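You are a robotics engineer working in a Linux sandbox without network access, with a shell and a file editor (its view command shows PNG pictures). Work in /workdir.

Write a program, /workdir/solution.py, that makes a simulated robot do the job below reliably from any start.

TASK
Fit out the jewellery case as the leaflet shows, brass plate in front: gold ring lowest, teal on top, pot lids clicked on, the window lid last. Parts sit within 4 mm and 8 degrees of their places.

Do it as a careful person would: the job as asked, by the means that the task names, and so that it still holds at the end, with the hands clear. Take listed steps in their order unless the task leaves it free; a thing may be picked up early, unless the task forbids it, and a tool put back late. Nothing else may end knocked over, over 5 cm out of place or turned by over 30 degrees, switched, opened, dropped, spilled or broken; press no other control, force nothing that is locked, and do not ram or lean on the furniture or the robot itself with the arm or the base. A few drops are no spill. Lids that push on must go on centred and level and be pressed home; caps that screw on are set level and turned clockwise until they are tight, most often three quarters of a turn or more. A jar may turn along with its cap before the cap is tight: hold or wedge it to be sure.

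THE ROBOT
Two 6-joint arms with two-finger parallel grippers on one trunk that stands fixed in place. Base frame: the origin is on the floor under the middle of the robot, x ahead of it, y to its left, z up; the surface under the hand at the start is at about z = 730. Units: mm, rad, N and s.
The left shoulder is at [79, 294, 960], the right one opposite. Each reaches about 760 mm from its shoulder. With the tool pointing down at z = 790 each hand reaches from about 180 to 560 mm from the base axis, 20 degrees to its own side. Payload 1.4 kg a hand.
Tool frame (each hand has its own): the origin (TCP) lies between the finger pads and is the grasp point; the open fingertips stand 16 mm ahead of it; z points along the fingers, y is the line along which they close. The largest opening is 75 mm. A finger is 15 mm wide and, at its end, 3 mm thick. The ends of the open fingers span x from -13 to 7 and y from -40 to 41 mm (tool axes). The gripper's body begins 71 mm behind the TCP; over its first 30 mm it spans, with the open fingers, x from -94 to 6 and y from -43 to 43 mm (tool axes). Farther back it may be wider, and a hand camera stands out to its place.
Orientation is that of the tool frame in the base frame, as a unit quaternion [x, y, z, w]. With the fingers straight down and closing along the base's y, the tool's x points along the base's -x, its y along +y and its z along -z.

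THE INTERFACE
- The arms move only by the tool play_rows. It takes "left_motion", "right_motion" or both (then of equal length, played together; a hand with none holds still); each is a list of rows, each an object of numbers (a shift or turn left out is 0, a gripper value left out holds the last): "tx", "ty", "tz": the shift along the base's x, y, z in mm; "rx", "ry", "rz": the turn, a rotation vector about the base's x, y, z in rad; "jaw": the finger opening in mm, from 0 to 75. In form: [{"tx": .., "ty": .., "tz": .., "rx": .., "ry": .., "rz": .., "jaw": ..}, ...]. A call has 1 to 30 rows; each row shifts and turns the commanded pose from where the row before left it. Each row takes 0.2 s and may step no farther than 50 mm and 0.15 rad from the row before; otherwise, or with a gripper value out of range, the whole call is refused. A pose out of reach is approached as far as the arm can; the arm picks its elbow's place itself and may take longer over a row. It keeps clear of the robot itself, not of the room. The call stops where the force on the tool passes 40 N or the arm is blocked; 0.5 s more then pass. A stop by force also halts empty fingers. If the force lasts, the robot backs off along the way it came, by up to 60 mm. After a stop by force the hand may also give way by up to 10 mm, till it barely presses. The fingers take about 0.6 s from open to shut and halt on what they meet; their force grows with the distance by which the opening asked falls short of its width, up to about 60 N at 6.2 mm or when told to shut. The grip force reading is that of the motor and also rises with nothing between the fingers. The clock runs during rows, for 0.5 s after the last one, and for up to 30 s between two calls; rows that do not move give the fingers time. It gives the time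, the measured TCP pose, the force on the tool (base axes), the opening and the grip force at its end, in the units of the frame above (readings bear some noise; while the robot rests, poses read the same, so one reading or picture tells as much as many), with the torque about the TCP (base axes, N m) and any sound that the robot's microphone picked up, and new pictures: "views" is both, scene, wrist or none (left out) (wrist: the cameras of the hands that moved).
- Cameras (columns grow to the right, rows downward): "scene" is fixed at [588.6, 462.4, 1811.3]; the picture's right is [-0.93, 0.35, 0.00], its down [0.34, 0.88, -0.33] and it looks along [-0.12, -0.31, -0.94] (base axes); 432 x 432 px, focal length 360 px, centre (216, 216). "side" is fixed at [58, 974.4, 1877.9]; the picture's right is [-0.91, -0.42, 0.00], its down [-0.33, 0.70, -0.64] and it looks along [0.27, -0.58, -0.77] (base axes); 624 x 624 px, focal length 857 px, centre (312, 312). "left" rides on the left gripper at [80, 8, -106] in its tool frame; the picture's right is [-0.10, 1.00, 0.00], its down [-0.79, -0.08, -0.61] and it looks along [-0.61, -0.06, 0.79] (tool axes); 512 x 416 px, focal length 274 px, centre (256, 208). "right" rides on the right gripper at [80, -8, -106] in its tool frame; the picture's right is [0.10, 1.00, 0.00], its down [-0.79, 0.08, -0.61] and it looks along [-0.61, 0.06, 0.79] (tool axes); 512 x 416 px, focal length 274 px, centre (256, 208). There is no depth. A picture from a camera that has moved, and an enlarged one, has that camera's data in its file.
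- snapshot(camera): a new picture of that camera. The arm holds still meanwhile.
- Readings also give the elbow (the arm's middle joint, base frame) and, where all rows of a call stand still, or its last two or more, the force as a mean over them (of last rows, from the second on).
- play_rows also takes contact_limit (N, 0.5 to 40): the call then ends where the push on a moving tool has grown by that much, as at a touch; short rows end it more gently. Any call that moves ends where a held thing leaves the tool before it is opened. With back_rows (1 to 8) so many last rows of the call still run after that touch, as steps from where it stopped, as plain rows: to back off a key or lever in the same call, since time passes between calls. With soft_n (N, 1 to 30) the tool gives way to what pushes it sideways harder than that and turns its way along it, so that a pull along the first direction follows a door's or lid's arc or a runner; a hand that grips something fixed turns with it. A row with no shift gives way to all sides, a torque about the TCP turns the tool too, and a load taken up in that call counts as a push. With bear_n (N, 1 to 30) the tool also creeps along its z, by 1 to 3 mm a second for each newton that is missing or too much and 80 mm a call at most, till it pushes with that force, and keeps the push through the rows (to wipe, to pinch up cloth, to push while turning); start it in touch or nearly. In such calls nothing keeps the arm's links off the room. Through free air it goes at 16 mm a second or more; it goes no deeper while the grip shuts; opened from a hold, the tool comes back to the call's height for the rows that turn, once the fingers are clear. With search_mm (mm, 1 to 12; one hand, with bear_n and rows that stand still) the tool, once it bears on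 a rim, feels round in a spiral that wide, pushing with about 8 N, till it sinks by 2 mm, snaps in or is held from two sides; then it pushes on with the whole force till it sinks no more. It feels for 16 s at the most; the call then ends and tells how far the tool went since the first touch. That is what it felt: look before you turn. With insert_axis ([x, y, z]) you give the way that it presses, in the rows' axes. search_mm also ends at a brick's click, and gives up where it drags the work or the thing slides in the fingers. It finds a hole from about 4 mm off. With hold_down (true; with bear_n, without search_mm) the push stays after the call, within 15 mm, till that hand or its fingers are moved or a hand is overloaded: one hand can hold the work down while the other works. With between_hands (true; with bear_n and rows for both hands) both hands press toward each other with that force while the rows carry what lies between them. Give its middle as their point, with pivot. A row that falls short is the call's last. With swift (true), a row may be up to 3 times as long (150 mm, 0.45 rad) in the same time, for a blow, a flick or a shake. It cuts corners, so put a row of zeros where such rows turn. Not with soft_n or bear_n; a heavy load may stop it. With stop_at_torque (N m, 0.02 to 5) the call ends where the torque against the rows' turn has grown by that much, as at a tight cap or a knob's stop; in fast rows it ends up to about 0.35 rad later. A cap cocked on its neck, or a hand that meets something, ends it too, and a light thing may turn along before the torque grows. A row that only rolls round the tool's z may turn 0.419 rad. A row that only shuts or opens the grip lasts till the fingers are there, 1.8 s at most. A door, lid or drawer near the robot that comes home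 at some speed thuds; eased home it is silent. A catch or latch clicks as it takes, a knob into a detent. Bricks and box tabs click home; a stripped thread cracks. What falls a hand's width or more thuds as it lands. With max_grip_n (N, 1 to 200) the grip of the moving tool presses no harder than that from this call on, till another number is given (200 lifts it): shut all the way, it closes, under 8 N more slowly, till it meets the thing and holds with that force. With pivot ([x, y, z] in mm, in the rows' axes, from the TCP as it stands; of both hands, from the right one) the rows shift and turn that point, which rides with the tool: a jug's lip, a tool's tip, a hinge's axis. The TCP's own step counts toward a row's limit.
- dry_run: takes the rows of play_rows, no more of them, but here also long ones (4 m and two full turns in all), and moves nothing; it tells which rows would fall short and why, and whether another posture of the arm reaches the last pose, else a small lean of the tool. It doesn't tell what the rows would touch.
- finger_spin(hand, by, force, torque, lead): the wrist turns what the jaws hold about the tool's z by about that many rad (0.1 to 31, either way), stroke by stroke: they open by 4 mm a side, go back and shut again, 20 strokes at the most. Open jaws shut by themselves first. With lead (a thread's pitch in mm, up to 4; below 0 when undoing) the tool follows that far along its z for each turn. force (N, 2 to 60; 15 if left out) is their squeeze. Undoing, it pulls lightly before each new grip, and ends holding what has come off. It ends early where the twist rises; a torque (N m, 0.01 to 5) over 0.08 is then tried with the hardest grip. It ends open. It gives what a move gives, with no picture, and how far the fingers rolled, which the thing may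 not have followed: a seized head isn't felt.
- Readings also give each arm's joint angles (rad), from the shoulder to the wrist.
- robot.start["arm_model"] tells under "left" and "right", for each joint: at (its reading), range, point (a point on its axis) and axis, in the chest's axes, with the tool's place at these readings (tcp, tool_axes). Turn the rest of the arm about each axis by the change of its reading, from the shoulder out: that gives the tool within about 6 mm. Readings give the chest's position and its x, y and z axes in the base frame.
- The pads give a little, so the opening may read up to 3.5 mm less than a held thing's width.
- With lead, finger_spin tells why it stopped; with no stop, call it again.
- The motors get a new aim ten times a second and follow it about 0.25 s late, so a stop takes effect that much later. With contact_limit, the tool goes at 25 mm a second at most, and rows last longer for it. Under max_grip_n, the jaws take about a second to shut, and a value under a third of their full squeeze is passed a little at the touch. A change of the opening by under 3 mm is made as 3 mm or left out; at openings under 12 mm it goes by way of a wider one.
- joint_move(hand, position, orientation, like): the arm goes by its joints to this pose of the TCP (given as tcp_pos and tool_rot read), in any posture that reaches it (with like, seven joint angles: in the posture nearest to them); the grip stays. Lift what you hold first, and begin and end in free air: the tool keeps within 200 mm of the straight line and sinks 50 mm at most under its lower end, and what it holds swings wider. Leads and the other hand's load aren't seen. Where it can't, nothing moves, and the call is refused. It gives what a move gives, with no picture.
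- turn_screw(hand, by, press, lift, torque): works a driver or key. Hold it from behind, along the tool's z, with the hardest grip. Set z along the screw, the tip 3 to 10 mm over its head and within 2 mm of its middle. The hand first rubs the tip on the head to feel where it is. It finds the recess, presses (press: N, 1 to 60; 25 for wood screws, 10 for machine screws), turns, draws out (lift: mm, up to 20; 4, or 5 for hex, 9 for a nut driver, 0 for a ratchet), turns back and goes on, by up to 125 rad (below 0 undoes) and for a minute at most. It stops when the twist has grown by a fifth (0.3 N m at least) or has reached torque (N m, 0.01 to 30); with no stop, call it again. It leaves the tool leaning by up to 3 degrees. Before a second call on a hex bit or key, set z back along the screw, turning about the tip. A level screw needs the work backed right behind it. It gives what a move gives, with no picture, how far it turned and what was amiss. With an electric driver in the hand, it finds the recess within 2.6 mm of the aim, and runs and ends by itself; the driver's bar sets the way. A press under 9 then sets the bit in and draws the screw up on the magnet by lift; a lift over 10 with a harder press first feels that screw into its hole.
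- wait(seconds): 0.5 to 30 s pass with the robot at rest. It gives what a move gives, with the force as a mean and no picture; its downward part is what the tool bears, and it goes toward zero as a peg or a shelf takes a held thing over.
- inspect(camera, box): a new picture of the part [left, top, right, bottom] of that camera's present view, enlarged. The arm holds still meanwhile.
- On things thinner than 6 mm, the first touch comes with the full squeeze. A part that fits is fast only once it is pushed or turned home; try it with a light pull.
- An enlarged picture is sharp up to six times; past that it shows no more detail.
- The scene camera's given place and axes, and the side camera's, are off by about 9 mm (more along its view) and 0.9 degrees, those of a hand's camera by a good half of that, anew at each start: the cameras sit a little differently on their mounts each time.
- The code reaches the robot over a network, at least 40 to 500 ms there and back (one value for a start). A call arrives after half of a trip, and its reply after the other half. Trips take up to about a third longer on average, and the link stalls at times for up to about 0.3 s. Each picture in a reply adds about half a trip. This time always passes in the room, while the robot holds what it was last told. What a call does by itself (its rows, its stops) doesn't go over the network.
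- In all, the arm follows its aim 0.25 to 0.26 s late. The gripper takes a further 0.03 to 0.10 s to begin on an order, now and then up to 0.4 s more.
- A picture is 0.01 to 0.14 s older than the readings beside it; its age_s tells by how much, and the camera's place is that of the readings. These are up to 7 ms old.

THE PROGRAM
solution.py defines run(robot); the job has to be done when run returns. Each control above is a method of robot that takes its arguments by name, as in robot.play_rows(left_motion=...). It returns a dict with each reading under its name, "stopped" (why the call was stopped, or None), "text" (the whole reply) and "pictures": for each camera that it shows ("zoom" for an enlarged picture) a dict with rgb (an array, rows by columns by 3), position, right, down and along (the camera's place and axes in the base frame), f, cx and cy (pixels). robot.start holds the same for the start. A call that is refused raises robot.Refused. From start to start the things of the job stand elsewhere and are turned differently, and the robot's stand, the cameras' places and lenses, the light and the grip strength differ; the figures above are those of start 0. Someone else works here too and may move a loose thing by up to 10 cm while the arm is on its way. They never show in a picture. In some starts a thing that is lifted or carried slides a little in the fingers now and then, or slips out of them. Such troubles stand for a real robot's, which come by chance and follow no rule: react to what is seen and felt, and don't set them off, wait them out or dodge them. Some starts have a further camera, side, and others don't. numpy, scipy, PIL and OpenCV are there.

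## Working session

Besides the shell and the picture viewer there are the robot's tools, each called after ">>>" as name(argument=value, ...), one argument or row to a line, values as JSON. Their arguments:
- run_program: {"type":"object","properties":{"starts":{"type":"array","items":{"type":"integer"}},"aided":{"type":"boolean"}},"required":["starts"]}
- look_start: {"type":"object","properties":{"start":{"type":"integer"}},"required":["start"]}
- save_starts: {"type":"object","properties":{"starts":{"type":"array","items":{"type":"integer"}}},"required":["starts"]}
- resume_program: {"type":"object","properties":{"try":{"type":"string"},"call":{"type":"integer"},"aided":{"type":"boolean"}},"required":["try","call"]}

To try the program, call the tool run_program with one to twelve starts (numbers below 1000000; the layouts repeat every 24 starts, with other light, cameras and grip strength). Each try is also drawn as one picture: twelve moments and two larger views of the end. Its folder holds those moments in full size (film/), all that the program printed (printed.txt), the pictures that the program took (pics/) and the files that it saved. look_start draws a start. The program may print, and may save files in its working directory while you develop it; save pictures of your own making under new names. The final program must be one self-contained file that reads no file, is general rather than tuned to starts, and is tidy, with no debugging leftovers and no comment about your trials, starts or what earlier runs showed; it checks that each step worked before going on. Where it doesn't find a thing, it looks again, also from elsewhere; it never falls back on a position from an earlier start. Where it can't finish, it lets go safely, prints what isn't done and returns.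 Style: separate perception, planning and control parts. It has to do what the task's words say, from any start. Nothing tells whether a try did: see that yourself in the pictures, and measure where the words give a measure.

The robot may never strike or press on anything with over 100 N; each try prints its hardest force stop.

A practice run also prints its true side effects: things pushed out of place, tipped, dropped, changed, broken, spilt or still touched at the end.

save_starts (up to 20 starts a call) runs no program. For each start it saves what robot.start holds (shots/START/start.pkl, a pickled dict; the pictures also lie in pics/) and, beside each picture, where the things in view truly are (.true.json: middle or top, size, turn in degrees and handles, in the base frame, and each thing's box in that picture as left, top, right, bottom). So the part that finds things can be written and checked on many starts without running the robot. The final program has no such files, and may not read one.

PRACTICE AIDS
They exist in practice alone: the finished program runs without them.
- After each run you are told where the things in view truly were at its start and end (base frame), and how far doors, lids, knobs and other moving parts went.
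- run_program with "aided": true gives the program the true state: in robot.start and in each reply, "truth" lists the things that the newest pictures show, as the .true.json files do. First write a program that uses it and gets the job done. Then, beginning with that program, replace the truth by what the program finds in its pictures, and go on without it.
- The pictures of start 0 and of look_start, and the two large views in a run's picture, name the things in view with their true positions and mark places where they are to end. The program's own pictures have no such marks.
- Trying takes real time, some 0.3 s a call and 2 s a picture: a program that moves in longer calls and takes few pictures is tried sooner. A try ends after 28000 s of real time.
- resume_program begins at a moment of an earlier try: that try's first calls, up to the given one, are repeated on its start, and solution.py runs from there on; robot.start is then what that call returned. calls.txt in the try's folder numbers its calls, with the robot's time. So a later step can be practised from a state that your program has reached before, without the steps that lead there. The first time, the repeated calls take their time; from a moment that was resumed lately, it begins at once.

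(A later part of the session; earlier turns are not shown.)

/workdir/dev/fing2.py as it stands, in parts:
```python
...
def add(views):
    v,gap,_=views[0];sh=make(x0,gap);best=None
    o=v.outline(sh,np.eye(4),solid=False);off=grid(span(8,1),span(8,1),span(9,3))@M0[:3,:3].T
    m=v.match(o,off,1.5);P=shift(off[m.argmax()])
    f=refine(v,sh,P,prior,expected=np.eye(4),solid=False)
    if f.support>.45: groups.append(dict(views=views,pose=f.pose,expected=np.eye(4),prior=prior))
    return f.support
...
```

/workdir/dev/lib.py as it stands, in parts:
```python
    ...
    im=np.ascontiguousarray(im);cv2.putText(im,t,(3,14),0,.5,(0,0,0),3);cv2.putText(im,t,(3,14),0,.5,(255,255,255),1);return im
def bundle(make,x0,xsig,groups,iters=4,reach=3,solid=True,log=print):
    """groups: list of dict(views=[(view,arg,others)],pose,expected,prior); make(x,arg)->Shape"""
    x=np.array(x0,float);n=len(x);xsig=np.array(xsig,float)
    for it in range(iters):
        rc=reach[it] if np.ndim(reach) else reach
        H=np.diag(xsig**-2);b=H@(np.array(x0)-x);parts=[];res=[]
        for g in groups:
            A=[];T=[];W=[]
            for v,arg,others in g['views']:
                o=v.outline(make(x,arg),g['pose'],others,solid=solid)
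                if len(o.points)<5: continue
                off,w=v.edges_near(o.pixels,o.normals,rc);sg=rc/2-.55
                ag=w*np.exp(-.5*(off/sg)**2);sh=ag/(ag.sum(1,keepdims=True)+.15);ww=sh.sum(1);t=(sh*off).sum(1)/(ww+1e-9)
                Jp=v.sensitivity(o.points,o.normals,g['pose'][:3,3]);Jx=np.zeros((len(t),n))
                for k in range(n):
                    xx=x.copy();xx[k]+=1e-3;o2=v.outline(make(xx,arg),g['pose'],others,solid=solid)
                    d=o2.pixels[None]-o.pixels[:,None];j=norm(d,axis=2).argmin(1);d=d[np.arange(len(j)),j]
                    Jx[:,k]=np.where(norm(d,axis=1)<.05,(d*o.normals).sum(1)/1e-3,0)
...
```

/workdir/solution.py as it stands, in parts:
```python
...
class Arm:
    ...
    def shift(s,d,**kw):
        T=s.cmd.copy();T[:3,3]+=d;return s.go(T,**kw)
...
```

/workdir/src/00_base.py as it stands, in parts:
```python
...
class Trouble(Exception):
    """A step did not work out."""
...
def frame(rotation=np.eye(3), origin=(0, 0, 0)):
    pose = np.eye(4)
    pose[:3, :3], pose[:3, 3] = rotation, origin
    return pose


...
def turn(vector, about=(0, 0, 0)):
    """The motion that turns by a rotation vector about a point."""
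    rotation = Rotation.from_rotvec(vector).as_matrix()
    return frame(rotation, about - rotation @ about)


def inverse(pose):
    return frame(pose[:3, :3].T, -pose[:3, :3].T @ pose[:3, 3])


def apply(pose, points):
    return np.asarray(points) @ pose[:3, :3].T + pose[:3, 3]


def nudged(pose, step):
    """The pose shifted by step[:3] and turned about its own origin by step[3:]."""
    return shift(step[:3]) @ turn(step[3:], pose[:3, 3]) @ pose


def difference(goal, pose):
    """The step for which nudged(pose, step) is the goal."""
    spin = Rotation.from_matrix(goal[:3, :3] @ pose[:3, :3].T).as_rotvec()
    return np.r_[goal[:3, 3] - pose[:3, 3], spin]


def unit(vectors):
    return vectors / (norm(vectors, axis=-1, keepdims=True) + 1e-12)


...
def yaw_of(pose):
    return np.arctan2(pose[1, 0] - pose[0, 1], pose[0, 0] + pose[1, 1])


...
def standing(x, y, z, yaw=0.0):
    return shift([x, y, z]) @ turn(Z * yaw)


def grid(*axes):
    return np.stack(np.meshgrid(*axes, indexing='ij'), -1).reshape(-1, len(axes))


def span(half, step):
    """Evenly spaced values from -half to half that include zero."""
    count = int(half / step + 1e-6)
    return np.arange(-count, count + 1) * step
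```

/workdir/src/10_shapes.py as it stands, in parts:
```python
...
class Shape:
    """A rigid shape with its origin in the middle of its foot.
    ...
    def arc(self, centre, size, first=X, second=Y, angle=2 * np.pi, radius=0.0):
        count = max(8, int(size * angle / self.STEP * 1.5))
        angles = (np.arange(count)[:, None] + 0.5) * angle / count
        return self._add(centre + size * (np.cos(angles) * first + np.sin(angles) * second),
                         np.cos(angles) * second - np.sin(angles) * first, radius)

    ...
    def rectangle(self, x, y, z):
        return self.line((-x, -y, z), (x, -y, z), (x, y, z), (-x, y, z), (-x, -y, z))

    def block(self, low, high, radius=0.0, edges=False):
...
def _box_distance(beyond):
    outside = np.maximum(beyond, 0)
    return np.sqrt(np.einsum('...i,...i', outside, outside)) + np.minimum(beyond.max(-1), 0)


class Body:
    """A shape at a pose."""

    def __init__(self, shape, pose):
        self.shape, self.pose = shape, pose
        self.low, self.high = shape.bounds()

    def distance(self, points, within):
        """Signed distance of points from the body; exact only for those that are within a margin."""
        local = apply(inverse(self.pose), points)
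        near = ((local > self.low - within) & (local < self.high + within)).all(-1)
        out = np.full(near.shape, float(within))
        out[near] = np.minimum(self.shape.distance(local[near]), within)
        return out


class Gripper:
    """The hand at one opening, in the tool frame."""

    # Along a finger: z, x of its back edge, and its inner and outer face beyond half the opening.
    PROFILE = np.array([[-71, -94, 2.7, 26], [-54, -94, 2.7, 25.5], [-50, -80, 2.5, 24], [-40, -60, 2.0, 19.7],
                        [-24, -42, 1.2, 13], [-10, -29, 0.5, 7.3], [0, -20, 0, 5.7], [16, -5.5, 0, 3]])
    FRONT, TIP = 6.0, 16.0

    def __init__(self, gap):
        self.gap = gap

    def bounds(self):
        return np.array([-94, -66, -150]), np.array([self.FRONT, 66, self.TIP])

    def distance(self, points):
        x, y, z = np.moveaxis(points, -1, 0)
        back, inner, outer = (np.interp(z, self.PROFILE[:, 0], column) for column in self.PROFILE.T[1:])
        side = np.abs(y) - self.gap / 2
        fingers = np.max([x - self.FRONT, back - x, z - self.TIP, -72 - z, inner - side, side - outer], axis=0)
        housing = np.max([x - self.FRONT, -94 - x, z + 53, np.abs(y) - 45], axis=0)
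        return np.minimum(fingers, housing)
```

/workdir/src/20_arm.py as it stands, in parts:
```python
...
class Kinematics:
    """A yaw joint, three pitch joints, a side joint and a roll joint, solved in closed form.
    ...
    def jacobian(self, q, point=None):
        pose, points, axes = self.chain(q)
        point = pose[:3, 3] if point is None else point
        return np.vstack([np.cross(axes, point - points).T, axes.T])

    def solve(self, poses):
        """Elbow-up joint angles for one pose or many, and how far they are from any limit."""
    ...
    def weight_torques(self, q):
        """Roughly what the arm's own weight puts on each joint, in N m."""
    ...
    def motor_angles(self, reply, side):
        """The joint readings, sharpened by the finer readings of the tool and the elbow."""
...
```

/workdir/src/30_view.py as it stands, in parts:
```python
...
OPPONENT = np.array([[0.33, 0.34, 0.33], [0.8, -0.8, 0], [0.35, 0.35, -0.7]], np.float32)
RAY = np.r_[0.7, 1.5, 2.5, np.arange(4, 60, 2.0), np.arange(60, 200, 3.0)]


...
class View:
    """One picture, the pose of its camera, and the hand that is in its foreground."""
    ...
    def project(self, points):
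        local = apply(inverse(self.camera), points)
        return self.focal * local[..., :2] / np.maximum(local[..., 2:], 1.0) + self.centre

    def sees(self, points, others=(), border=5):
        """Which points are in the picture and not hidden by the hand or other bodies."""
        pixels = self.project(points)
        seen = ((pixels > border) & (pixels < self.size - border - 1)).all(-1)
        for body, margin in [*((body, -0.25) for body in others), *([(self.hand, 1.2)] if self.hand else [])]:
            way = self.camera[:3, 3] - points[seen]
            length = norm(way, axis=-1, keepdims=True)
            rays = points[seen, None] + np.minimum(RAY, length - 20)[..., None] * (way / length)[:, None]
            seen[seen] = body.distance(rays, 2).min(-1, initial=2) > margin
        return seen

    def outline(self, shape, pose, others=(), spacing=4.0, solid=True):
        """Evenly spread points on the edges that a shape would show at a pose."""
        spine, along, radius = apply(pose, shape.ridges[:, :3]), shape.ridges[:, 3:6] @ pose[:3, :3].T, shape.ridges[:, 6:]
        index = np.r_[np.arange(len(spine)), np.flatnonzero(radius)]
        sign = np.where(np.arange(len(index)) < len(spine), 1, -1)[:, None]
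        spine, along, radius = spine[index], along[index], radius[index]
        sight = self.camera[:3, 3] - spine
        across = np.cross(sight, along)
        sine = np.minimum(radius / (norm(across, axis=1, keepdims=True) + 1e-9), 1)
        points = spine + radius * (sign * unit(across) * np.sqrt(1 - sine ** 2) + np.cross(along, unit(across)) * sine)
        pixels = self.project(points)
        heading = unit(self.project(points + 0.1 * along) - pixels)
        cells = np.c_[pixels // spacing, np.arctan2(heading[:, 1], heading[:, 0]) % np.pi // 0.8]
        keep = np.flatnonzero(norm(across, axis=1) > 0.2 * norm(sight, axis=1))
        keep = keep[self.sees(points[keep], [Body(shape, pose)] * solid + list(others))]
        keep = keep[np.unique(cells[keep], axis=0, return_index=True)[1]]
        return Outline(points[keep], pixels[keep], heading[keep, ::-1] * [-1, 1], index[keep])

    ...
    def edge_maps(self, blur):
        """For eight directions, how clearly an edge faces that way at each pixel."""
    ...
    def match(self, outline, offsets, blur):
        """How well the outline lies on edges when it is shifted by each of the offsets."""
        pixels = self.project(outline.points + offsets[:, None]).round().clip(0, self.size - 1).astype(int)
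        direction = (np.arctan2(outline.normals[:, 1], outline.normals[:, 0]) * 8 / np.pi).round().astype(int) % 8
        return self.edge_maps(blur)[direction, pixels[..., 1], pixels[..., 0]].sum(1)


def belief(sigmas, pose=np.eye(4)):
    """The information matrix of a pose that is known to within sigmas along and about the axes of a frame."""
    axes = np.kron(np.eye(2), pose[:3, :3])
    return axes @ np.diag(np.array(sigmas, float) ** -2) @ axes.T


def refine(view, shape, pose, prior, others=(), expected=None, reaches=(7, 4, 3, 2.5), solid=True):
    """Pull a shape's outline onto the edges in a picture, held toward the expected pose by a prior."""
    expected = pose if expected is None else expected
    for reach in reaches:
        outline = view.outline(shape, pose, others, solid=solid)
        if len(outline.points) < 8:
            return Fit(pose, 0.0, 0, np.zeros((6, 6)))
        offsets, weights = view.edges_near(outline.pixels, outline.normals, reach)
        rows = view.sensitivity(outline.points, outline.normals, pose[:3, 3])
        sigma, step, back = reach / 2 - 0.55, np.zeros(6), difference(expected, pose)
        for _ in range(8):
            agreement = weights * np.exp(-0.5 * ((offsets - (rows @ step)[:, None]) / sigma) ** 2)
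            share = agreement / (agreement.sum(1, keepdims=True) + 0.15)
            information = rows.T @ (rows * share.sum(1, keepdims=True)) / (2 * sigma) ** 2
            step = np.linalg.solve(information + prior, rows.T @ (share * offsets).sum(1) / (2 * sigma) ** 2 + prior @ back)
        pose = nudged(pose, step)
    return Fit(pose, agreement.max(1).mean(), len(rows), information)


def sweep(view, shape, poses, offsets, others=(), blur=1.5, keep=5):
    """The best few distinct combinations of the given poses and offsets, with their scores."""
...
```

View /workdir/tmp/m.png

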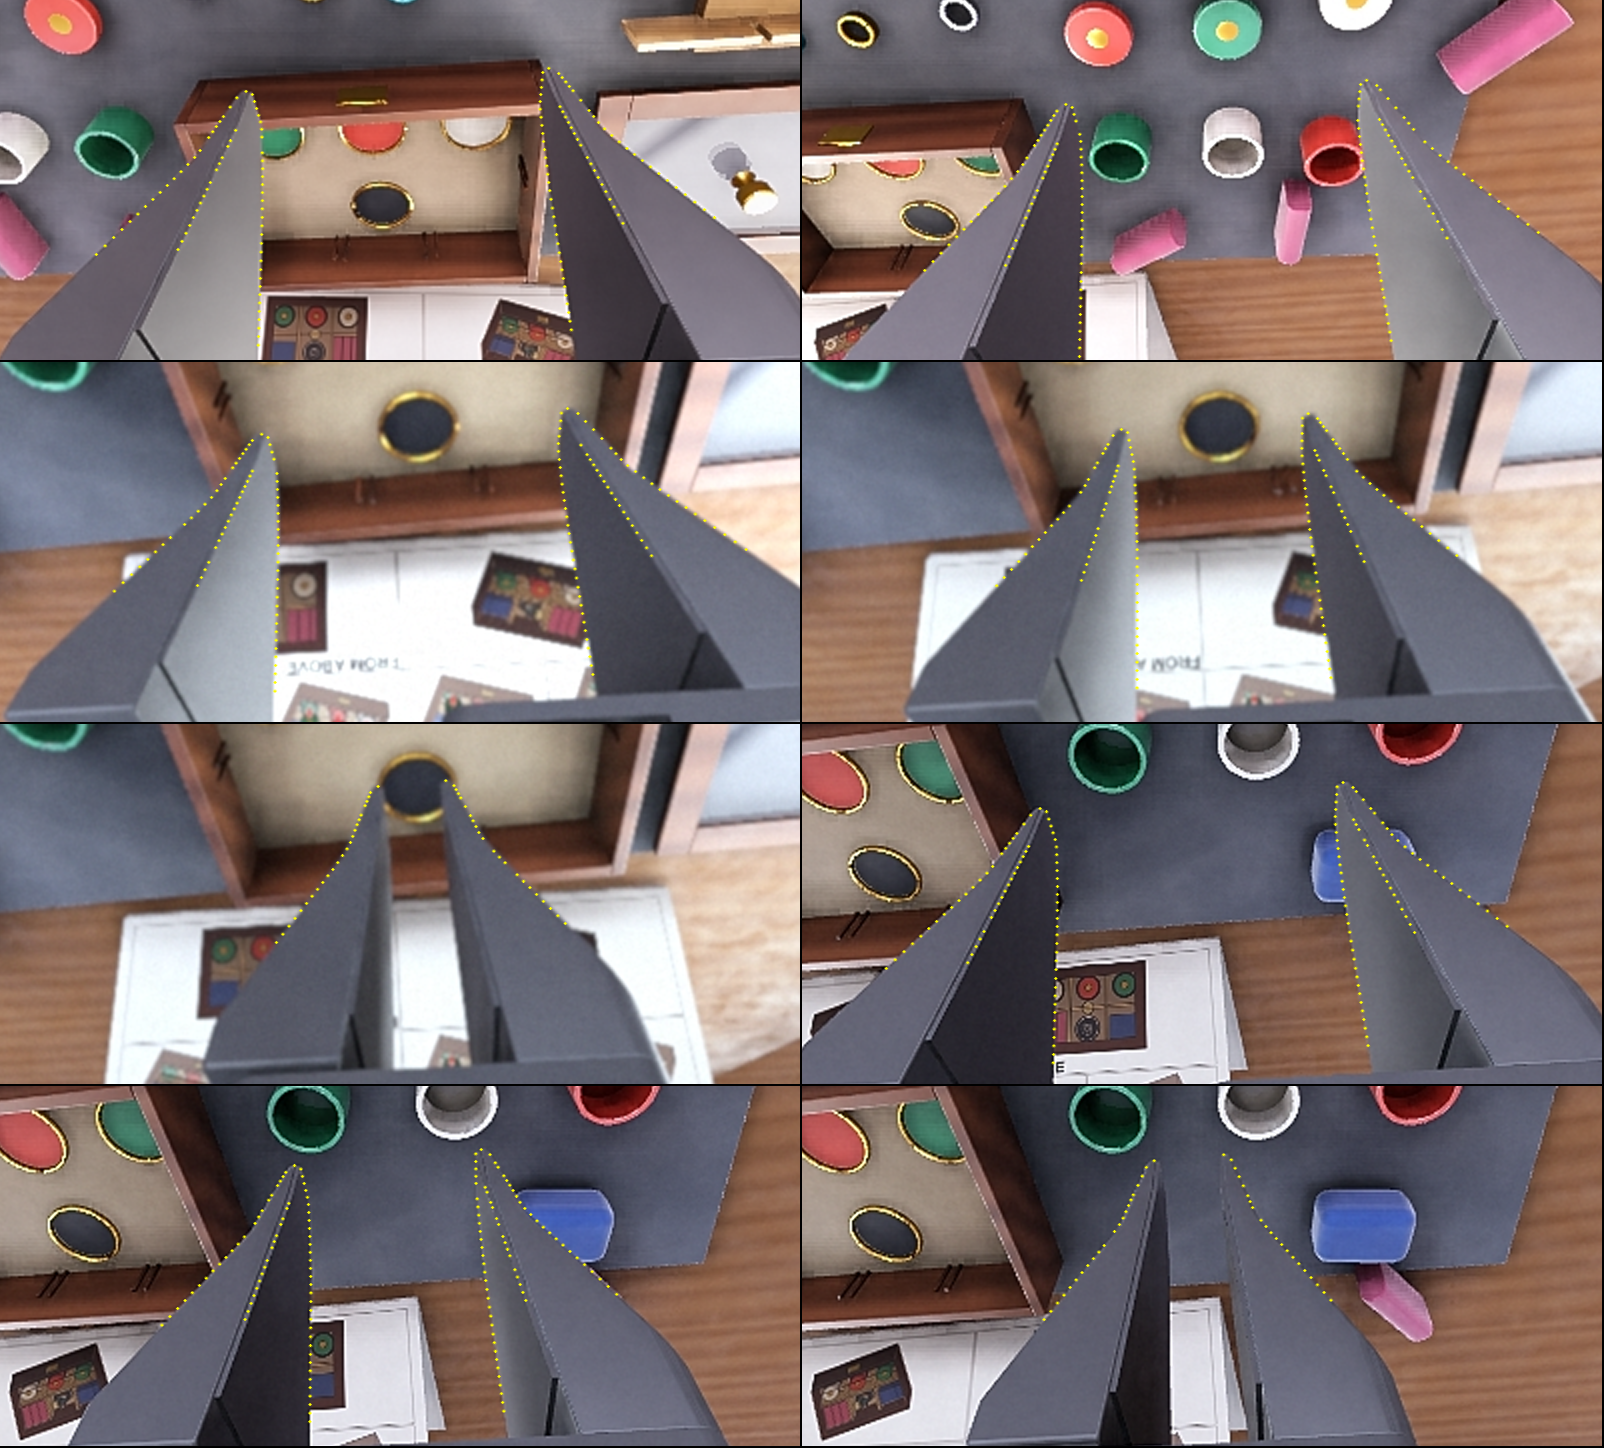

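```bash
cd /workdir; python - <<'E'
import re
s=open('src/10_shapes.py').read()
a=s.index('class Gripper:')
s=s[:a]+'''class Gripper:
    """The hand at one opening, in the tool frame."""

    # Along a finger: z, x of its back edge, and its inner and outer face beyond half the opening.
    PROFILE = np.array([[-71, -94, 2.7, 26], [-54, -94, 2.7, 25.5], [-50, -80, 2.5, 23.8], [-38, -57, 1.9, 18.7],
                        [-28, -42.8, 1.4, 14.5], [-16, -32.7, 0.8, 9.5], [-9, -26.8, 0.45, 7.05],
                        [-2, -20.85, 0.1, 5.95], [8, -12.7, 0, 4.15], [15.8, -5.2, 0, 2.75]])
    FRONT, TIP = 6.0, 15.8

    def __init__(self, gap):
        self.gap = gap

    def bounds(self):
        return np.array([-94, -66, -150]), np.array([self.FRONT, 66, self.TIP])

    def distance(self, points):
        x, y, z = np.moveaxis(points, -1, 0)
        back, inner, outer = (np.interp(z, self.PROFILE[:, 0], column) for column in self.PROFILE.T[1:])
        side = np.abs(y) - self.gap / 2
        fingers = np.max([x - self.FRONT, back - x, z - self.TIP, -72 - z, inner - side, side - outer], axis=0)
        housing = np.max([x - self.FRONT, -94 - x, z + 53, np.abs(y) - 45], axis=0)
        return np.minimum(fingers, housing)

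    def edges(self):
        """The edges of the open fingers that the hand's own camera sees."""
        shape = Shape()
        z, back, inner, outer = self.PROFILE[3:].T
        for sign in (1, -1):
            def y(beyond):
                return sign * (self.gap / 2 + beyond)
            shape.line(*zip(np.full(len(z), self.FRONT), y(outer), z), (self.FRONT, y(0), self.TIP),
                       *list(zip(back, y(inner), z))[:0:-1])
            shape.line((self.FRONT, y(0.2), 0), (self.FRONT, y(2.75), -38))
        return shape

    def skin(self):
        """Points that cover the hand, its camera and the wrist."""
        z = np.r_[np.arange(self.TIP, -20, -4), np.arange(-22, -72, -8)]
        back, inner, outer = (np.interp(z, self.PROFILE[:, 0], column) for column in self.PROFILE.T[1:])
        points = [np.c_[self.FRONT + share * (back - self.FRONT), sign * (self.gap / 2 + face), z]
                  for share in (0, 0.25, 0.5, 0.75, 1) for face in (inner, outer) for sign in (1, -1)]
        points.append(grid(np.linspace(-94, self.FRONT, 6), span(45, 15), [-54, -90]))
        points.append(grid([-75, -44, -13], [-30, 0, 30], [-130, -180, -230, -270]))
        points.append(grid([20, 45], [-12, 12], [-112]))
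        points.append(grid([70, 85, 100], [-22, 0, 22], [-100, -115, -132]))
        return np.vstack(points)

'''
open('src/10_shapes.py','w').write(s)
E
cat > src/12_things.py <<'E'

# The case frame: x away from the brass plate, y to the left, z up from the underside.
INNER_X, INNER_Y, FLOOR, RIB_TOP, RIM = 77.0, 112.0, 6.0, 34.0, 55.7
CROSSING, CELL_X, CELL_Y = 38.17, 39.75, 76.33
POT_SEATS = [(-CELL_X, CELL_Y), (-CELL_X, 0), (-CELL_X, -CELL_Y)]
POST_SEAT = (CELL_X, 0)


def _case():
    shape = Shape().rectangle(85, 120, 0).rectangle(85, 120, RIM)
    shape.rectangle(INNER_X, INNER_Y, FLOOR).rectangle(INNER_X, INNER_Y, RIM)
    shape.block((-85, -120, 0), (85, 120, FLOOR))
    for sign in (1, -1):
        shape.block((sign * INNER_X, -120, 0), (sign * 85, 120, RIM))
        shape.block((-85, sign * INNER_Y, 0), (85, sign * 120, RIM))
        for side in (1, -1):
            shape.line((side * 85, sign * 120, 0), (side * 85, sign * 120, RIM))
            shape.block((side * 3.1, sign * (INNER_Y - 3), 0), (side * 6.1, sign * INNER_Y, RIB_TOP))
            for y in (CROSSING, -CROSSING):
                shape.block((sign * (INNER_X - 3), y + side * 3.1, 0), (sign * INNER_X, y + side * 6.1, RIB_TOP))
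    for seat in [*POT_SEATS, POST_SEAT]:
        shape.arc(np.r_[seat, 7.6], 24.4, radius=1.4)
    return shape


CASE = _case()

E
cat > src/22_calib.py <<'E'

MAT = 736.0
Sighting = namedtuple('Sighting', 'motor slack camera information')


class Calibration:
    """Where an arm's links and camera truly are, given what its motors read.

    Each joint has an offset, gives under the arm's weight, and has play; the camera sits a
    little off its place. All of these are fitted to sightings of the case and of the fingers.
    """

    MEAN = np.array([[0] * 6, [0, 1.5e-3, 1.5e-3, 4e-3, 4e-3, 0], [3.2e-3, 1.5e-3, 1e-3, 1e-3, 3e-3, 1.7e-3], [0] * 6])
    SPREAD = np.array([[0.02, 0.02, 0.02, 0.05, 0.05, 0.05], [1e-6, 1e-3, 1.5e-3, 8e-3, 8e-3, 1e-6], [1e-3] * 6,
                       [4, 4, 4, 0.006, 0.006, 0.006]])

    def __init__(self, kinematics, start, side):
        picture = start['pictures'][side]
        axes = Rotation.from_matrix(np.array([picture['right'], picture['down'], picture['along']]).T)
        self.kinematics = kinematics
        self.nominal = inverse(kinematics.pose(kinematics.motor_angles(start, side))) @ frame(axes.as_matrix(), picture['position'])
        self.case_sightings, self.finger_sightings = [], []
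        self.adopt(np.zeros(self.MEAN.size))

    def adopt(self, deviations):
        self.deviations = deviations
        self.offset, self.flex, self.play, seat = self.MEAN + self.SPREAD * deviations.reshape(self.MEAN.shape)
        self.mount = nudged(self.nominal, seat)

    def bias(self, q):
        return self.offset + self.flex * self.kinematics.weight_torques(q)

    def links(self, motor, slack):
        """The links' angles; slack tells, from -1 to 1, where in its play each motor stands."""
        return motor + self.bias(motor) - self.play * slack

    def misses(self, case):
        """How far each sighting is from what this calibration predicts, in standard deviations."""
        out = []
        for sighting in self.case_sightings:
            camera = self.kinematics.pose(self.links(sighting.motor, sighting.slack)) @ self.mount
            out.append(sighting.information @ difference(inverse(case) @ camera @ inverse(sighting.camera), np.eye(4)))
        for sighting in self.finger_sightings:
            out.append(sighting.information @ difference(self.mount @ inverse(sighting.camera), np.eye(4)))
        return np.array(out).reshape(-1, 6)


def sighting_of(hand, view, fit, sigmas):
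    """The camera's pose in the frame of a fitted shape, weighted for the fit and for further noise."""
    axes = np.kron(np.eye(2), fit.pose[:3, :3])
    spread = np.linalg.inv(axes.T @ fit.information @ axes + belief([30] * 3 + [0.2] * 3)) + np.diag(np.square(sigmas))
    weight = np.linalg.cholesky(np.linalg.inv(spread)).T
    return Sighting(hand.motor, hand.slack, inverse(fit.pose) @ view.camera, weight)


def calibrate(calibrations, case):
    """Fit the arms' calibrations and the level case's pose to all sightings; gives that pose."""
    def unpack(x):
        for calibration, deviations in zip(calibrations, x[4:].reshape(len(calibrations), -1)):
            calibration.adopt(deviations)
        return standing(*x[:3], x[3] / 100)

    def residuals(x):
        pose = unpack(x)
        misses = np.vstack([calibration.misses(pose) for calibration in calibrations])
        softened = misses / (1 + np.sum(misses ** 2, axis=1, keepdims=True) / 60) ** 0.25
        return np.r_[softened.ravel(), x[4:], (x[2] - MAT) / 2]

    guess = np.r_[case[:3, 3], 100 * yaw_of(case), np.ravel([calibration.deviations for calibration in calibrations])]
    return unpack(least_squares(residuals, guess, max_nfev=8, ftol=1e-4).x)


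class Friction:
    """How far each motor's aim must lead it for the joint to move; learnt from every free move."""

    # Per joint: lead in the direction of travel, steady sag, and the growth of both with the load.
    MEAN = np.array([[5, 0, 0, 0], [25, -4, 2, -1], [17, 0, 0, 0], [21, -2, 0, 0], [16, 0, 0, 0], [15, 0, 0, 0]]) / 1e3
    SPREAD = np.array([[2, 1.5, 0.1, 0.1], [5, 6, 1.2, 1.2], [4, 5, 0.1, 0.1], [4, 3, 5, 5], [4, 2, 0.1, 0.1], [3, 2, 0.1, 0.1]]) / 1e3
    NOISE = np.array([2, 4, 5, 4, 2, 2.5]) / 1e3
    USUAL_LOAD = np.array([0, 10, 5.3, 0.3, 0, 0])

    def __init__(self, kinematics):
        self.kinematics = kinematics
        self.terms = self.MEAN.copy()
        self.spread = np.array([np.diag(row ** 2) for row in self.SPREAD])

    def _features(self, q, direction):
        load = self.kinematics.weight_torques(q) - self.USUAL_LOAD
        return np.c_[direction, np.ones(6), direction * load, load]

    def lead(self, q, direction):
        return np.sum(self.terms * self._features(q, direction), axis=1)

    def learn(self, q, direction, lead):
        for joint, features in enumerate(self._features(q, direction)):
            if direction[joint]:
                gain = self.spread[joint] @ features
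                variance = features @ gain + self.NOISE[joint] ** 2
                surprise = np.clip(lead[joint] - features @ self.terms[joint], *(2 * np.sqrt(variance) * np.array([-1, 1])))
                self.terms[joint] += gain * surprise / variance
                self.spread[joint] += np.diag(self.SPREAD[joint] ** 2) / 300 - np.outer(gain, gain) / variance

E
cat > src/60_hand.py <<'E'

# ============================================================================ control

class Hand:
    """One arm with its gripper and camera. It is steered joint by joint, ahead of each joint's friction."""

    ROW_KEYS = ('tx', 'ty', 'tz', 'rx', 'ry', 'rz')

    def __init__(self, robot, side):
        self.robot, self.side = robot, side
        self.kinematics = Kinematics(robot.start, side)
        self.calibration = Calibration(self.kinematics, robot.start, side)
        self.friction = Friction(self.kinematics)
        self.motor = self.aim = self.kinematics.motor_angles(robot.start, side)
        self.slack = np.zeros(6)
        self.reply, self.picture = robot.start, robot.start['pictures'][side]

    @property
    def q(self):
        return self.calibration.links(self.motor, self.slack)

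    @property
    def pose(self):
        return self.kinematics.pose(self.q)

    @property
    def gap(self):
        return self.reply[f'{self.side}_finger_gap']

    def view(self):
        """What the hand's camera sees now."""
        if self.picture is None:
            self.picture = self.robot.snapshot(camera=self.side)['pictures'][self.side]
        return View(self.picture, self.pose @ self.calibration.mount, Body(Gripper(self.gap), self.pose))

    def aim_for(self, q, direction):
        """The motor aims that bring the links to q, moving in the given directions (0: stay)."""
        motor = q - self.calibration.bias(q - self.calibration.offset) + self.calibration.play * direction
        return motor + self.friction.lead(q, direction)

    def play(self, aims, direction=np.zeros(6), jaw=None, look=False, **options):
        """Send one row for each set of motor aims, and take in the readings."""
        rows, pose = [], self.kinematics.pose(self.aim)
        for aim in aims:
            goal = self.kinematics.pose(aim)
            step, pose = difference(goal, pose), goal
            parts = int(max(norm(step[:3]) / 49, norm(step[3:]) / 0.148)) + 1
            rows += [dict(zip(self.ROW_KEYS, (step / parts).tolist())) for _ in range(parts)]
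        if jaw is not None:
            rows[0]['jaw'] = float(np.clip(jaw, 0, 75))
        for first in range(0, len(rows), 30):
            shown = {'views': 'wrist'} if look and first + 30 >= len(rows) else {}
            self.reply = self.robot.play_rows(**{f'{self.side}_motion': rows[first:first + 30]}, **shown, **options)
            if self.reply['stopped']:
                break
        motor = self.kinematics.motor_angles(self.reply, self.side)
        drifted = np.clip(self.slack + (motor - self.motor) / np.maximum(self.calibration.play, 5e-4), -1, 1)
        self.motor, self.aim, self.slack = motor, aims[-1], np.where(direction, direction, drifted)
        self.picture = (self.reply.get('pictures') or {}).get(self.side)
        if self.reply['stopped']:
            raise Trouble(f'the {self.side} arm was stopped: {self.reply["stopped"]}')

    def follow(self, path, speed=32.0, free=True, **options):
        """Move along a list of joint angles at about so many mm a row, easing in at the end."""
        path = np.array([self.q, *path])
        poses = [self.kinematics.pose(q) for q in path]
        steps = np.array([difference(b, a) for a, b in itertools.pairwise(poses)])
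        lengths = np.r_[0, np.cumsum(np.max([norm(steps[:, :3], axis=1), 280 * norm(steps[:, 3:], axis=1),
                                             200 * np.abs(np.diff(path, axis=0)).max(1)], axis=0) + 1e-6)]
        left, stride = [0.0], min(speed, 3.0)
        while left[-1] + 1.3 * stride < lengths[-1]:
            left.append(left[-1] + stride)
            stride = min(speed, stride * 1.9)
        rows = np.array([np.interp(lengths[-1] - np.array(left[::-1]), lengths, column) for column in path.T]).T
        aims, direction, mark, run = [], np.zeros(6), path[0], np.zeros(6)
        for q in rows:
            moved = np.abs(q - mark) > 0.002
            heading = np.where(moved, np.sign(q - mark), direction)
            run = np.where(heading == direction, run, 0) + np.abs(q - mark) * moved
            direction, mark = heading, np.where(moved, q, mark)
            aims.append(self.aim_for(q, direction))
        self.play(aims + aims[-1:], direction * (run > 0.006), **options)
        if free:
            self.friction.learn(self.q, direction * (run > 0.015), self.aim - self.motor)

    def line(self, goal, start=None):
        """Joint angles along the straight way of the tool to a pose."""
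        start = self.pose if start is None else start
        step = difference(goal, start)
        count = int(max(norm(step[:3]) / 8, norm(step[3:]) / 0.05)) + 1
        return self.kinematics.solve(np.array([nudged(start, step * (k + 1) / count) for k in range(count)]))[0]

    def swing(self, q, **options):
        """Move by the joints, the shortest way."""
        self.follow(np.linspace(self.q, q, 12)[1:], **options)

    def set_jaw(self, opening, **options):
        self.play([self.aim], jaw=opening, **options)

    def trim(self, goal, point, tolerance, tries=4):
        """Bring a point that rides with the tool to where it is at the goal, with as few joints as will do.

        The tolerance is for the shift of that point and for the turn, in base axes. The light wrist
        joints make finer steps than the arm, so they are preferred.
        """
        local, last = apply(inverse(self.pose), point), np.zeros(6)
        for attempt in range(tries + 1):
            q, pose = self.q, self.pose
            error = np.r_[apply(goal, local) - apply(pose, local), difference(goal, pose)[3:]] / tolerance
            if np.abs(error).max() < 1 or attempt == tries:
                return np.abs(error).max() < 1
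            rows = self.kinematics.jacobian(q, apply(pose, local)) / np.array(tolerance)[:, None]
            for joints in ([3, 4, 5], [1, 3, 4, 5], [0, 1, 3, 4, 5], [1, 2, 3, 4, 5], [0, 1, 2, 3, 4, 5]):
                step = np.zeros(6)
                step[joints] = np.linalg.lstsq(rows[:, joints], error, rcond=None)[0]
                if np.abs(error - rows @ step).max() < 0.75:
                    break
            step[np.abs(rows * step).max(0) < 0.3] = 0
            direction = np.sign(step)
            fresh = self.aim_for(q + step, direction * np.where(np.abs(step) < 0.008, 0.9, 1.0))
            aim = np.where((direction == last) & (direction != 0), self.aim + step, fresh)
            # The robot ignores very small steps, so the shoulder is rocked within its friction on the way.
            rock = np.eye(6)[1] * -0.012 * (direction[1] or 1)
            self.play([aim + rock, aim, aim])
            last = direction

E
cat > src/40_survey.py <<'E'

def find_fingers(view, hand):
    """The fit of the open fingers in the hand's own picture."""
    shape, tool = Gripper(hand.gap).edges(), hand.pose
    bare = View(hand.picture, view.camera, None)
    offsets = grid(span(9, 1), span(9, 1), span(12, 3)) @ view.camera[:3, :3].T
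    scores = bare.match(bare.outline(shape, tool, solid=False), offsets, 1.5)
    prior = belief([5, 5, 5, 0.008, 0.008, 0.008])
    return refine(bare, shape, shift(offsets[scores.argmax()]) @ tool, prior, expected=tool, solid=False)


def find_case(view, guess, reach, swing):
    """The fit of the empty case near a guess, in a picture whose camera may be some degrees off."""
    tile = min(reach, 60)
    poses = [shift([x, y, 0]) @ guess @ turn(Z * yaw)
             for x, y in grid(*[span(reach, 2 * tile)] * 2) for yaw in span(swing, 0.05)]
    found = sweep(view, CASE, poses, grid(span(tile, 3), span(tile, 3), [0]), blur=2.5, keep=6)
    prior = belief([40, 40, 25, 0.1, 0.1, 0.1])
    fits = [refine(view, CASE, pose, prior, reaches=(12, 9, 6, 4, 3, 2.5)) for _, pose in found]
    return max(fits, key=lambda fit: fit.support * fit.count / (fit.count + 60))

E
cat > src/50_plan.py <<'E'

# ============================================================================ planning

DOWN = frame(np.diag([-1.0, 1.0, -1.0]))


def tool_axes(yaw, lean, side=0.0):
    """The tool pointing down, tipped outward toward the direction yaw, and then sideways."""
    return turn(Z * yaw) @ turn(-Y * lean) @ turn(X * side) @ DOWN


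def aimed_at(hand, axes, point, distance, above=0.33):
    """The tool pose with these axes at which the camera sees a point clear of the fingers."""
    camera = axes @ hand.calibration.mount
    return shift(point - apply(camera, distance * unit(np.array([0, -above, 1])))) @ axes


def bearing(hand, point):
    way = point - hand.kinematics.base
    return np.arctan2(way[1], way[0])


def calibration_tour(hand, case, count):
    """Postures that differ as much as they can and all show the case from safely above and in front."""
    centre, skin = apply(case, [0, 0, 30]), Gripper(75).skin()
    options = []
    for yaw, lean, side, distance in grid(span(1.5, 0.5), [-0.15, 0.1, 0.35, 0.6], span(0.4, 0.4), [230, 300, 380]):
        pose = aimed_at(hand, tool_axes(yaw + bearing(hand, centre), lean, side), centre, distance)
        q, room = hand.kinematics.solve(pose)
        body = apply(inverse(case) @ pose, skin)
        if room > 0.15 and body[:, 2].min() > 125 and body[:, 0].max() < 100 and pose[0, 3] > 200:
            options.append(q)
    options, chosen = np.array(options), [hand.q]
    scale = np.array([1, 1.5, 1.2, 1.2, 2, 0.6])
    while len(chosen) <= count:
        apart = norm((options[:, None] - chosen) * scale, axis=2).min(1)
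        chosen.append(options[apart.argmax()])
    tour, rest = chosen[:1], chosen[1:]
    while rest:
        tour.append(rest.pop(int(np.argmin(np.abs(np.array(rest) - tour[-1]).max(1)))))
    return tour[1:]

E
cat > dev/t1.py <<'E'

def run(robot):
    out=open('out.txt','w');t0=time.time()
    def P(*x): print(*x,file=out,flush=True)
    hands=[Hand(robot,s) for s in('left','right')];L,R=hands;cals=[h.calibration for h in hands]
    log=[]
    def park(h):
        sg=1 if h is L else -1
        h.swing(h.kinematics.solve(shift([250,sg*560,1000])@tool_axes(sg*.9,.1))[0])
    park(R)
    c=np.array([490,130,MAT+30])
    case=None
    for h in hands:
        if h is R: park(L);c=apply(case,[0,0,30])
        q,room=h.kinematics.solve(aimed_at(h,tool_axes(bearing(h,c),.15),c,420));P(room)
        for k in range(8):
            if k==1: tour=calibration_tour(h,case,7)
            if k: q=tour[k-1]
            h.swing(q,jaw=(75,55,35)[k%3],look=True);err=(h.q-q)*1e3
            v=h.view();t1=time.time();ff=find_fingers(v,h)
            if ff.support>.5: h.calibration.finger_sightings.append(sighting_of(h,v,ff,[.3,.3,.3,.002,.002,.002]))
            if case is None:
                f=find_case(v,standing(490,130,MAT),180,.2);case=standing(*f.pose[:2,3],MAT,yaw_of(f.pose))
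            else: f=find_case(v,case,45 if k<3 else 15,.1 if k<3 else 0)
            d=difference(f.pose,case)
            if f.support>.45: h.calibration.case_sightings.append(sighting_of(h,v,f,[.4,.4,.4,.0015,.0015,.0015]))
            t2=time.time();case=calibrate(cals,case)
            P(h.side,k,'err',err,'fing %.2f case %.2f %d'%(ff.support,f.support,f.count),d*[1,1,1,1e3,1e3,1e3],case[:3,3],'%.1f %.1f'%(t2-t1,time.time()-t2))
            log.append(('cal',h.side,h.picture,h.motor,h.slack,h.gap))
        cal=h.calibration;P(norm(cal.misses(case),axis=1));P(cal.offset*1e3,cal.flex*1e3,cal.play*1e3,difference(cal.mount,cal.nominal)*[1,1,1,1e3,1e3,1e3]);P(h.friction.terms.T*1e3)
    park(R);h=L;rng=np.random.default_rng(0)
    pr=belief([3,3,3,.02,.02,.02])
    def seen(goal,tag):
        v=h.view();f=refine(v,CASE,case,pr);true=case@inverse(f.pose)@h.pose
        P(tag,'enc',difference(h.pose,goal)*[1,1,1,1e3,1e3,1e3],'vis',difference(true,goal)*[1,1,1,1e3,1e3,1e3],'%.2f %d'%(f.support,f.count));return true
    for k in range(6):
        goal=case@shift([rng.choice([-40,40]),rng.choice([-76,0,76]),75]);goal=shift(goal[:3,3])@tool_axes(bearing(h,goal[:3,3])*(k%2),.55)
        h.swing(h.kinematics.solve(shift(Z*60)@goal)[0],jaw=44);seen(shift(Z*60)@goal,'hover')
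        h.follow(h.line(goal),speed=14);true=seen(goal,'down ')
        for it in range(2):
            g=goal@inverse(true)@h.pose;ta=h.reply['time']
            ok=h.trim(g,h.pose[:3,3],[.35,.35,2,.02,.02,.004]);true=seen(goal,'trim %d %.1f'%(ok,h.reply['time']-ta))
        g=shift(-Z*8)@h.pose;h.follow(h.line(g),speed=4);seen(shift(-Z*8)@goal,'sink ')
        h.follow(h.line(shift(Z*60)@goal))
    P(h.friction.terms.T*1e3);P(time.time()-t0,h.reply['time'])
    pickle.dump((robot.start,log,cals,case),open('log.pkl','wb')) if 0 else pickle.dump((robot.start,log,[c.deviations for c in cals],case),open('log.pkl','wb'))
E
cat > dev/mk.sh <<'E'
#!/bin/bash
cd /workdir; (cat src/*.py; echo; echo "import time,pickle"; echo "np.set_printoptions(precision=1,suppress=True,linewidth=220,floatmode='fixed',sign=' ')"; cat "$@") > solution.py; python -m py_compile solution.py
E
chmod +x dev/mk.sh; dev/mk.sh dev/t1.py; python - <<'E'
exec(open('/workdir/dev/lib.py').read())
for st in range(0,24,3):
    s=pickle.load(open(f'shots/{st}/start.pkl','rb'))
    class R: start=s
    h=Hand(R,'left');v=h.view();t=time.time();ff=find_fingers(v,h);t1=time.time()
    f=find_case(v,standing(490,130,MAT),180,.2);t2=time.time();case=standing(*f.pose[:2,3],MAT,yaw_of(f.pose))
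    h.calibration.case_sightings.append(sighting_of(h,v,f,[.4,.4,.4,.0015,.0015,.0015]));c=calibrate([h.calibration],case)
    print(st,round(ff.support,2),round(f.support,2),f.count,f.pose[:3,3],c[:3,3],t1-t,t2-t1,time.time()-t2,len(calibration_tour(h,c,7)),len(calibration_tour(Hand(R,'right'),c,7)))
E
```

```text
Traceback (most recent call last):
  File "<stdin>", line 5, in <module>
  File "/workdir/src/40_survey.py", line 7, in find_fingers
    scores = bare.match(bare.outline(shape, tool, solid=False), offsets, 1.5)
                        ~~~~~~~~~~~~^^^^^^^^^^^^^^^^^^^^^^^^^^
  File "/workdir/src/30_view.py", line 54, in outline
    keep = keep[self.sees(points[keep], [Body(shape, pose)] * solid + list(others))]
                                         ~~~~^^^^^^^^^^^^^
  File "/workdir/src/10_shapes.py", line 88, in __init__
    self.low, self.high = shape.bounds()
                          ~~~~~~~~~~~~^^
  File "/workdir/src/10_shapes.py", line 63, in bounds
    return np.min(corners, axis=0), np.max(corners, axis=0)
           ~~~~~~^^^^^^^^^^^^^^^^^
ValueError: zero-size array to reduction operation minimum which has no identity
```

```bash
cd /workdir; sed -i 's/, solid=True//; s/, solid=False//g; s/, solid=solid//g; s/\[Body(shape, pose)\] \* solid + list(others)/[Body(shape, pose), *others]/' src/*.py dev/*.py
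sed -i 's/return np.min(corners, axis=0), np.max(corners, axis=0)/return np.min(corners, axis=0, initial=np.inf), np.max(corners, axis=0, initial=-np.inf)/' src/10_shapes.py
sed -i 's/,solid=True//; s/,solid=False//g; s/,solid=solid//g' dev/*.py
dev/mk.sh dev/t1.py; python - <<'E'
exec(open('/workdir/dev/lib.py').read())
for st in range(0,24,3):
    s=pickle.load(open(f'shots/{st}/start.pkl','rb'))
    class R: start=s
    h=Hand(R,'left');v=h.view();t=time.time();ff=find_fingers(v,h);t1=time.time()
    f=find_case(v,standing(490,130,MAT),180,.2);t2=time.time();case=standing(*f.pose[:2,3],MAT,yaw_of(f.pose))
    h.calibration.case_sightings.append(sighting_of(h,v,f,[.4,.4,.4,.0015,.0015,.0015]));c=calibrate([h.calibration],case)
    print(st,round(ff.support,2),round(f.support,2),f.count,f.pose[:3,3],c[:3,3],np.array([t1-t,t2-t1,time.time()-t2]),len(calibration_tour(h,c,7)),len(calibration_tour(Hand(R,'right'),c,7)))
E
```

```text
0 0.82 0.69 520 [542.22 164.01 734.26] [533.38 157.26 735.76] [ 0.19 17.68  0.09] 7 7
3 0.85 0.73 469 [493.35  81.1  726.53] [492.12  83.86 735.56] [ 0.14 15.14  0.05] 7 7
6 0.75 0.32 269 [539.32 -22.18 705.38] [551.85  38.34 732.97] [ 0.12 13.33  0.12] 7 7
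9 0.89 0.8 423 [385.83 128.8  725.04] [406.54 127.49 735.83] [ 0.17 14.89  0.12] 7 7
12 0.82 0.67 418 [495.92 123.96 721.63] [505.94 104.64 735.62] [ 0.16 18.63  0.12] 7 7
15 0.86 0.76 492 [508.71 211.79 750.28] [489.16 215.58 736.21] [ 0.17 17.56  0.11] 7 7
18 0.8 0.64 564 [483.5  198.28 727.91] [482.53 202.03 735.56] [ 0.16 18.82  0.07] 7 7
21 0.85 0.78 709 [431.3  114.49 737.06] [433.58 120.43 736.07] [ 0.14 15.07  0.04] 7 7
```

```bash
cd /workdir; python - <<'E'
s=open('src/10_shapes.py').read()
s=s.replace('''    def distance(self, points):
        """Signed distance of points from the solid."""
        nearest = np.full(points.shape[:-1], np.inf)
        for centre, half, radius in self.blocks:
            nearest = np.minimum(nearest, _box_distance(np.abs(points - centre) - half) - radius)
''','''    def hides(self, points, eye):
        """Which points the solid hides from an eye."""
        if self.tubes or any(radius for _, _, radius in self.blocks):
            return _ray_depth(self, points, eye) < -0.25
        hidden = np.zeros(len(points), bool)
        for centre, half, _ in self.blocks:
            enter, leave = _crossing(points, eye, centre - half + 0.1, centre + half - 0.1)
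            hidden |= enter < leave
        return hidden

    def distance(self, points):
        """Signed distance of points from the solid."""
        nearest = np.full(points.shape[:-1], np.inf)
        for centre, half, radius in self.blocks:
            nearest = np.minimum(nearest, _box_distance(np.abs(points - centre) - half) - radius)
''')
s=s.replace('''class Body:''','''def _crossing(points, eye, low, high):
    """At what shares of the way from each point to the eye that way enters and leaves a box."""
    way = eye - points + 1e-9
    a, b = (low - points) / way, (high - points) / way
    return np.minimum(a, b).max(-1, initial=0), np.maximum(a, b).min(-1, initial=1)


def _ray_depth(shape, points, eye):
    """The least signed distance from a shape on the way from each point to the eye."""
    low, high = shape.bounds()
    enter, leave = _crossing(points, eye, low - 1, high + 1)
    depth, near = np.full(len(points), np.inf), enter < leave
    shares = enter[near, None] + (leave - enter)[near, None] * np.linspace(0, 1, 32) ** 1.5
    depth[near] = shape.distance(points[near, None] + shares[..., None] * (eye - points[near, None])).min(-1)
    return depth


class Body:''')
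s=s.replace('''    def distance(self, points, within):''','''    def hides(self, points, eye):
        back = inverse(self.pose)
        return self.shape.hides(apply(back, points), apply(back, eye))

    def distance(self, points, within):''')
s=s.replace('''    def distance(self, points):
        x, y, z =''','''    def hides(self, points, eye):
        return _ray_depth(self, points, eye) < 1.0

    def distance(self, points):
        x, y, z =''')
open('src/10_shapes.py','w').write(s)
s=open('src/30_view.py').read()
a=s.index("        for body, margin in");b=s.index("        return seen")
s=s[:a]+'''        for body in [*others, *filter(None, [self.hand])]:
            seen[seen] = ~body.hides(points[seen], self.camera[:3, 3])
'''+s[b:]
s=s.replace("RAY = np.r_[0.7, 1.5, 2.5, np.arange(4, 60, 2.0), np.arange(60, 200, 3.0)]\n","")
s=s.replace('''        cells = np.c_[pixels // spacing, np.arctan2(heading[:, 1], heading[:, 0]) % np.pi // 0.8]
''','''        cells = pixels // spacing @ [4, 4000] + np.arctan2(heading[:, 1], heading[:, 0]) % np.pi // 0.8
''').replace("np.unique(cells[keep], axis=0, return_index=True)","np.unique(cells[keep], return_index=True)")
open('src/30_view.py','w').write(s)
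E
dev/mk.sh dev/t1.py; python - <<'E'
exec(open('/workdir/dev/lib.py').read())
import cProfile
s=pickle.load(open(f'shots/0/start.pkl','rb'))
class R: start=s
h=Hand(R,'left');v=h.view()
pr=cProfile.Profile();pr.enable()
f=find_case(v,standing(490,130,MAT),180,.2);pr.disable();print(f.pose[:3,3],f.support,f.count)
import pstats;pstats.Stats(pr).sort_stats('cumtime').print_stats(14)
E
```

```text
[542.04 164.01 734.45] 0.8453427354478894 378
         105342 function calls in 5.297 seconds

   Ordered by: cumulative time
   List reduced from 216 to 14 due to restriction <14>

   ncalls  tottime  percall  cumtime  percall filename:lineno(function)
        1    0.001    0.001    5.297    5.297 /workdir/src/40_survey.py:12(find_case)
        1    0.018    0.018    4.719    4.719 /workdir/src/30_view.py:123(sweep)
       81    1.064    0.013    3.889    0.048 /workdir/src/30_view.py:91(match)
      432    1.178    0.003    2.106    0.005 /workdir/src/30_view.py:24(project)
      117    0.067    0.001    1.197    0.010 /workdir/src/30_view.py:36(outline)
      117    0.016    0.000    0.987    0.008 /workdir/src/30_view.py:28(sees)
      234    0.001    0.000    0.956    0.004 /workdir/src/10_shapes.py:117(hides)
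     1053    0.928    0.001    0.929    0.001 /workdir/src/00_base.py:48(apply)
     7355    0.605    0.000    0.605    0.000 {method 'reduce' of 'numpy.ufunc' objects}
        6    0.012    0.002    0.576    0.096 /workdir/src/30_view.py:104(refine)
     2106    0.139    0.000    0.562    0.000 /workdir/src/10_shapes.py:93(_crossing)
      117    0.012    0.000    0.552    0.005 /workdir/src/10_shapes.py:65(hides)
      153    0.002    0.000    0.423    0.003 {method 'clip' of 'numpy.ndarray' objects}
```

```bash
cd /workdir; python - <<'E'
s=open('src/30_view.py').read()
a=s.index("        pixels = self.project(outline.points + offsets");b=s.index("def belief")
s=s[:a]+'''        points = apply(inverse(self.camera), outline.points).astype(np.float32)
        moves = (offsets @ self.camera[:3, :3]).astype(np.float32)
        scale = np.float32(self.focal) / np.maximum(points[:, 2] + moves[:, 2:], 1)
        column, row = (np.clip((points[:, k] + moves[:, k, None]) * scale + np.float32(self.centre[k] + 0.5),
                               0, int(self.size[k] - 1)).astype(np.int32) for k in (0, 1))
        direction = (np.arctan2(outline.normals[:, 1], outline.normals[:, 0]) * 8 / np.pi).round().astype(int) % 8
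        return self.edge_maps(blur)[direction, row, column].sum(1)


'''+s[b:]
open('src/30_view.py','w').write(s)
E
dev/mk.sh dev/t1.py
```

```text
(no output)
```

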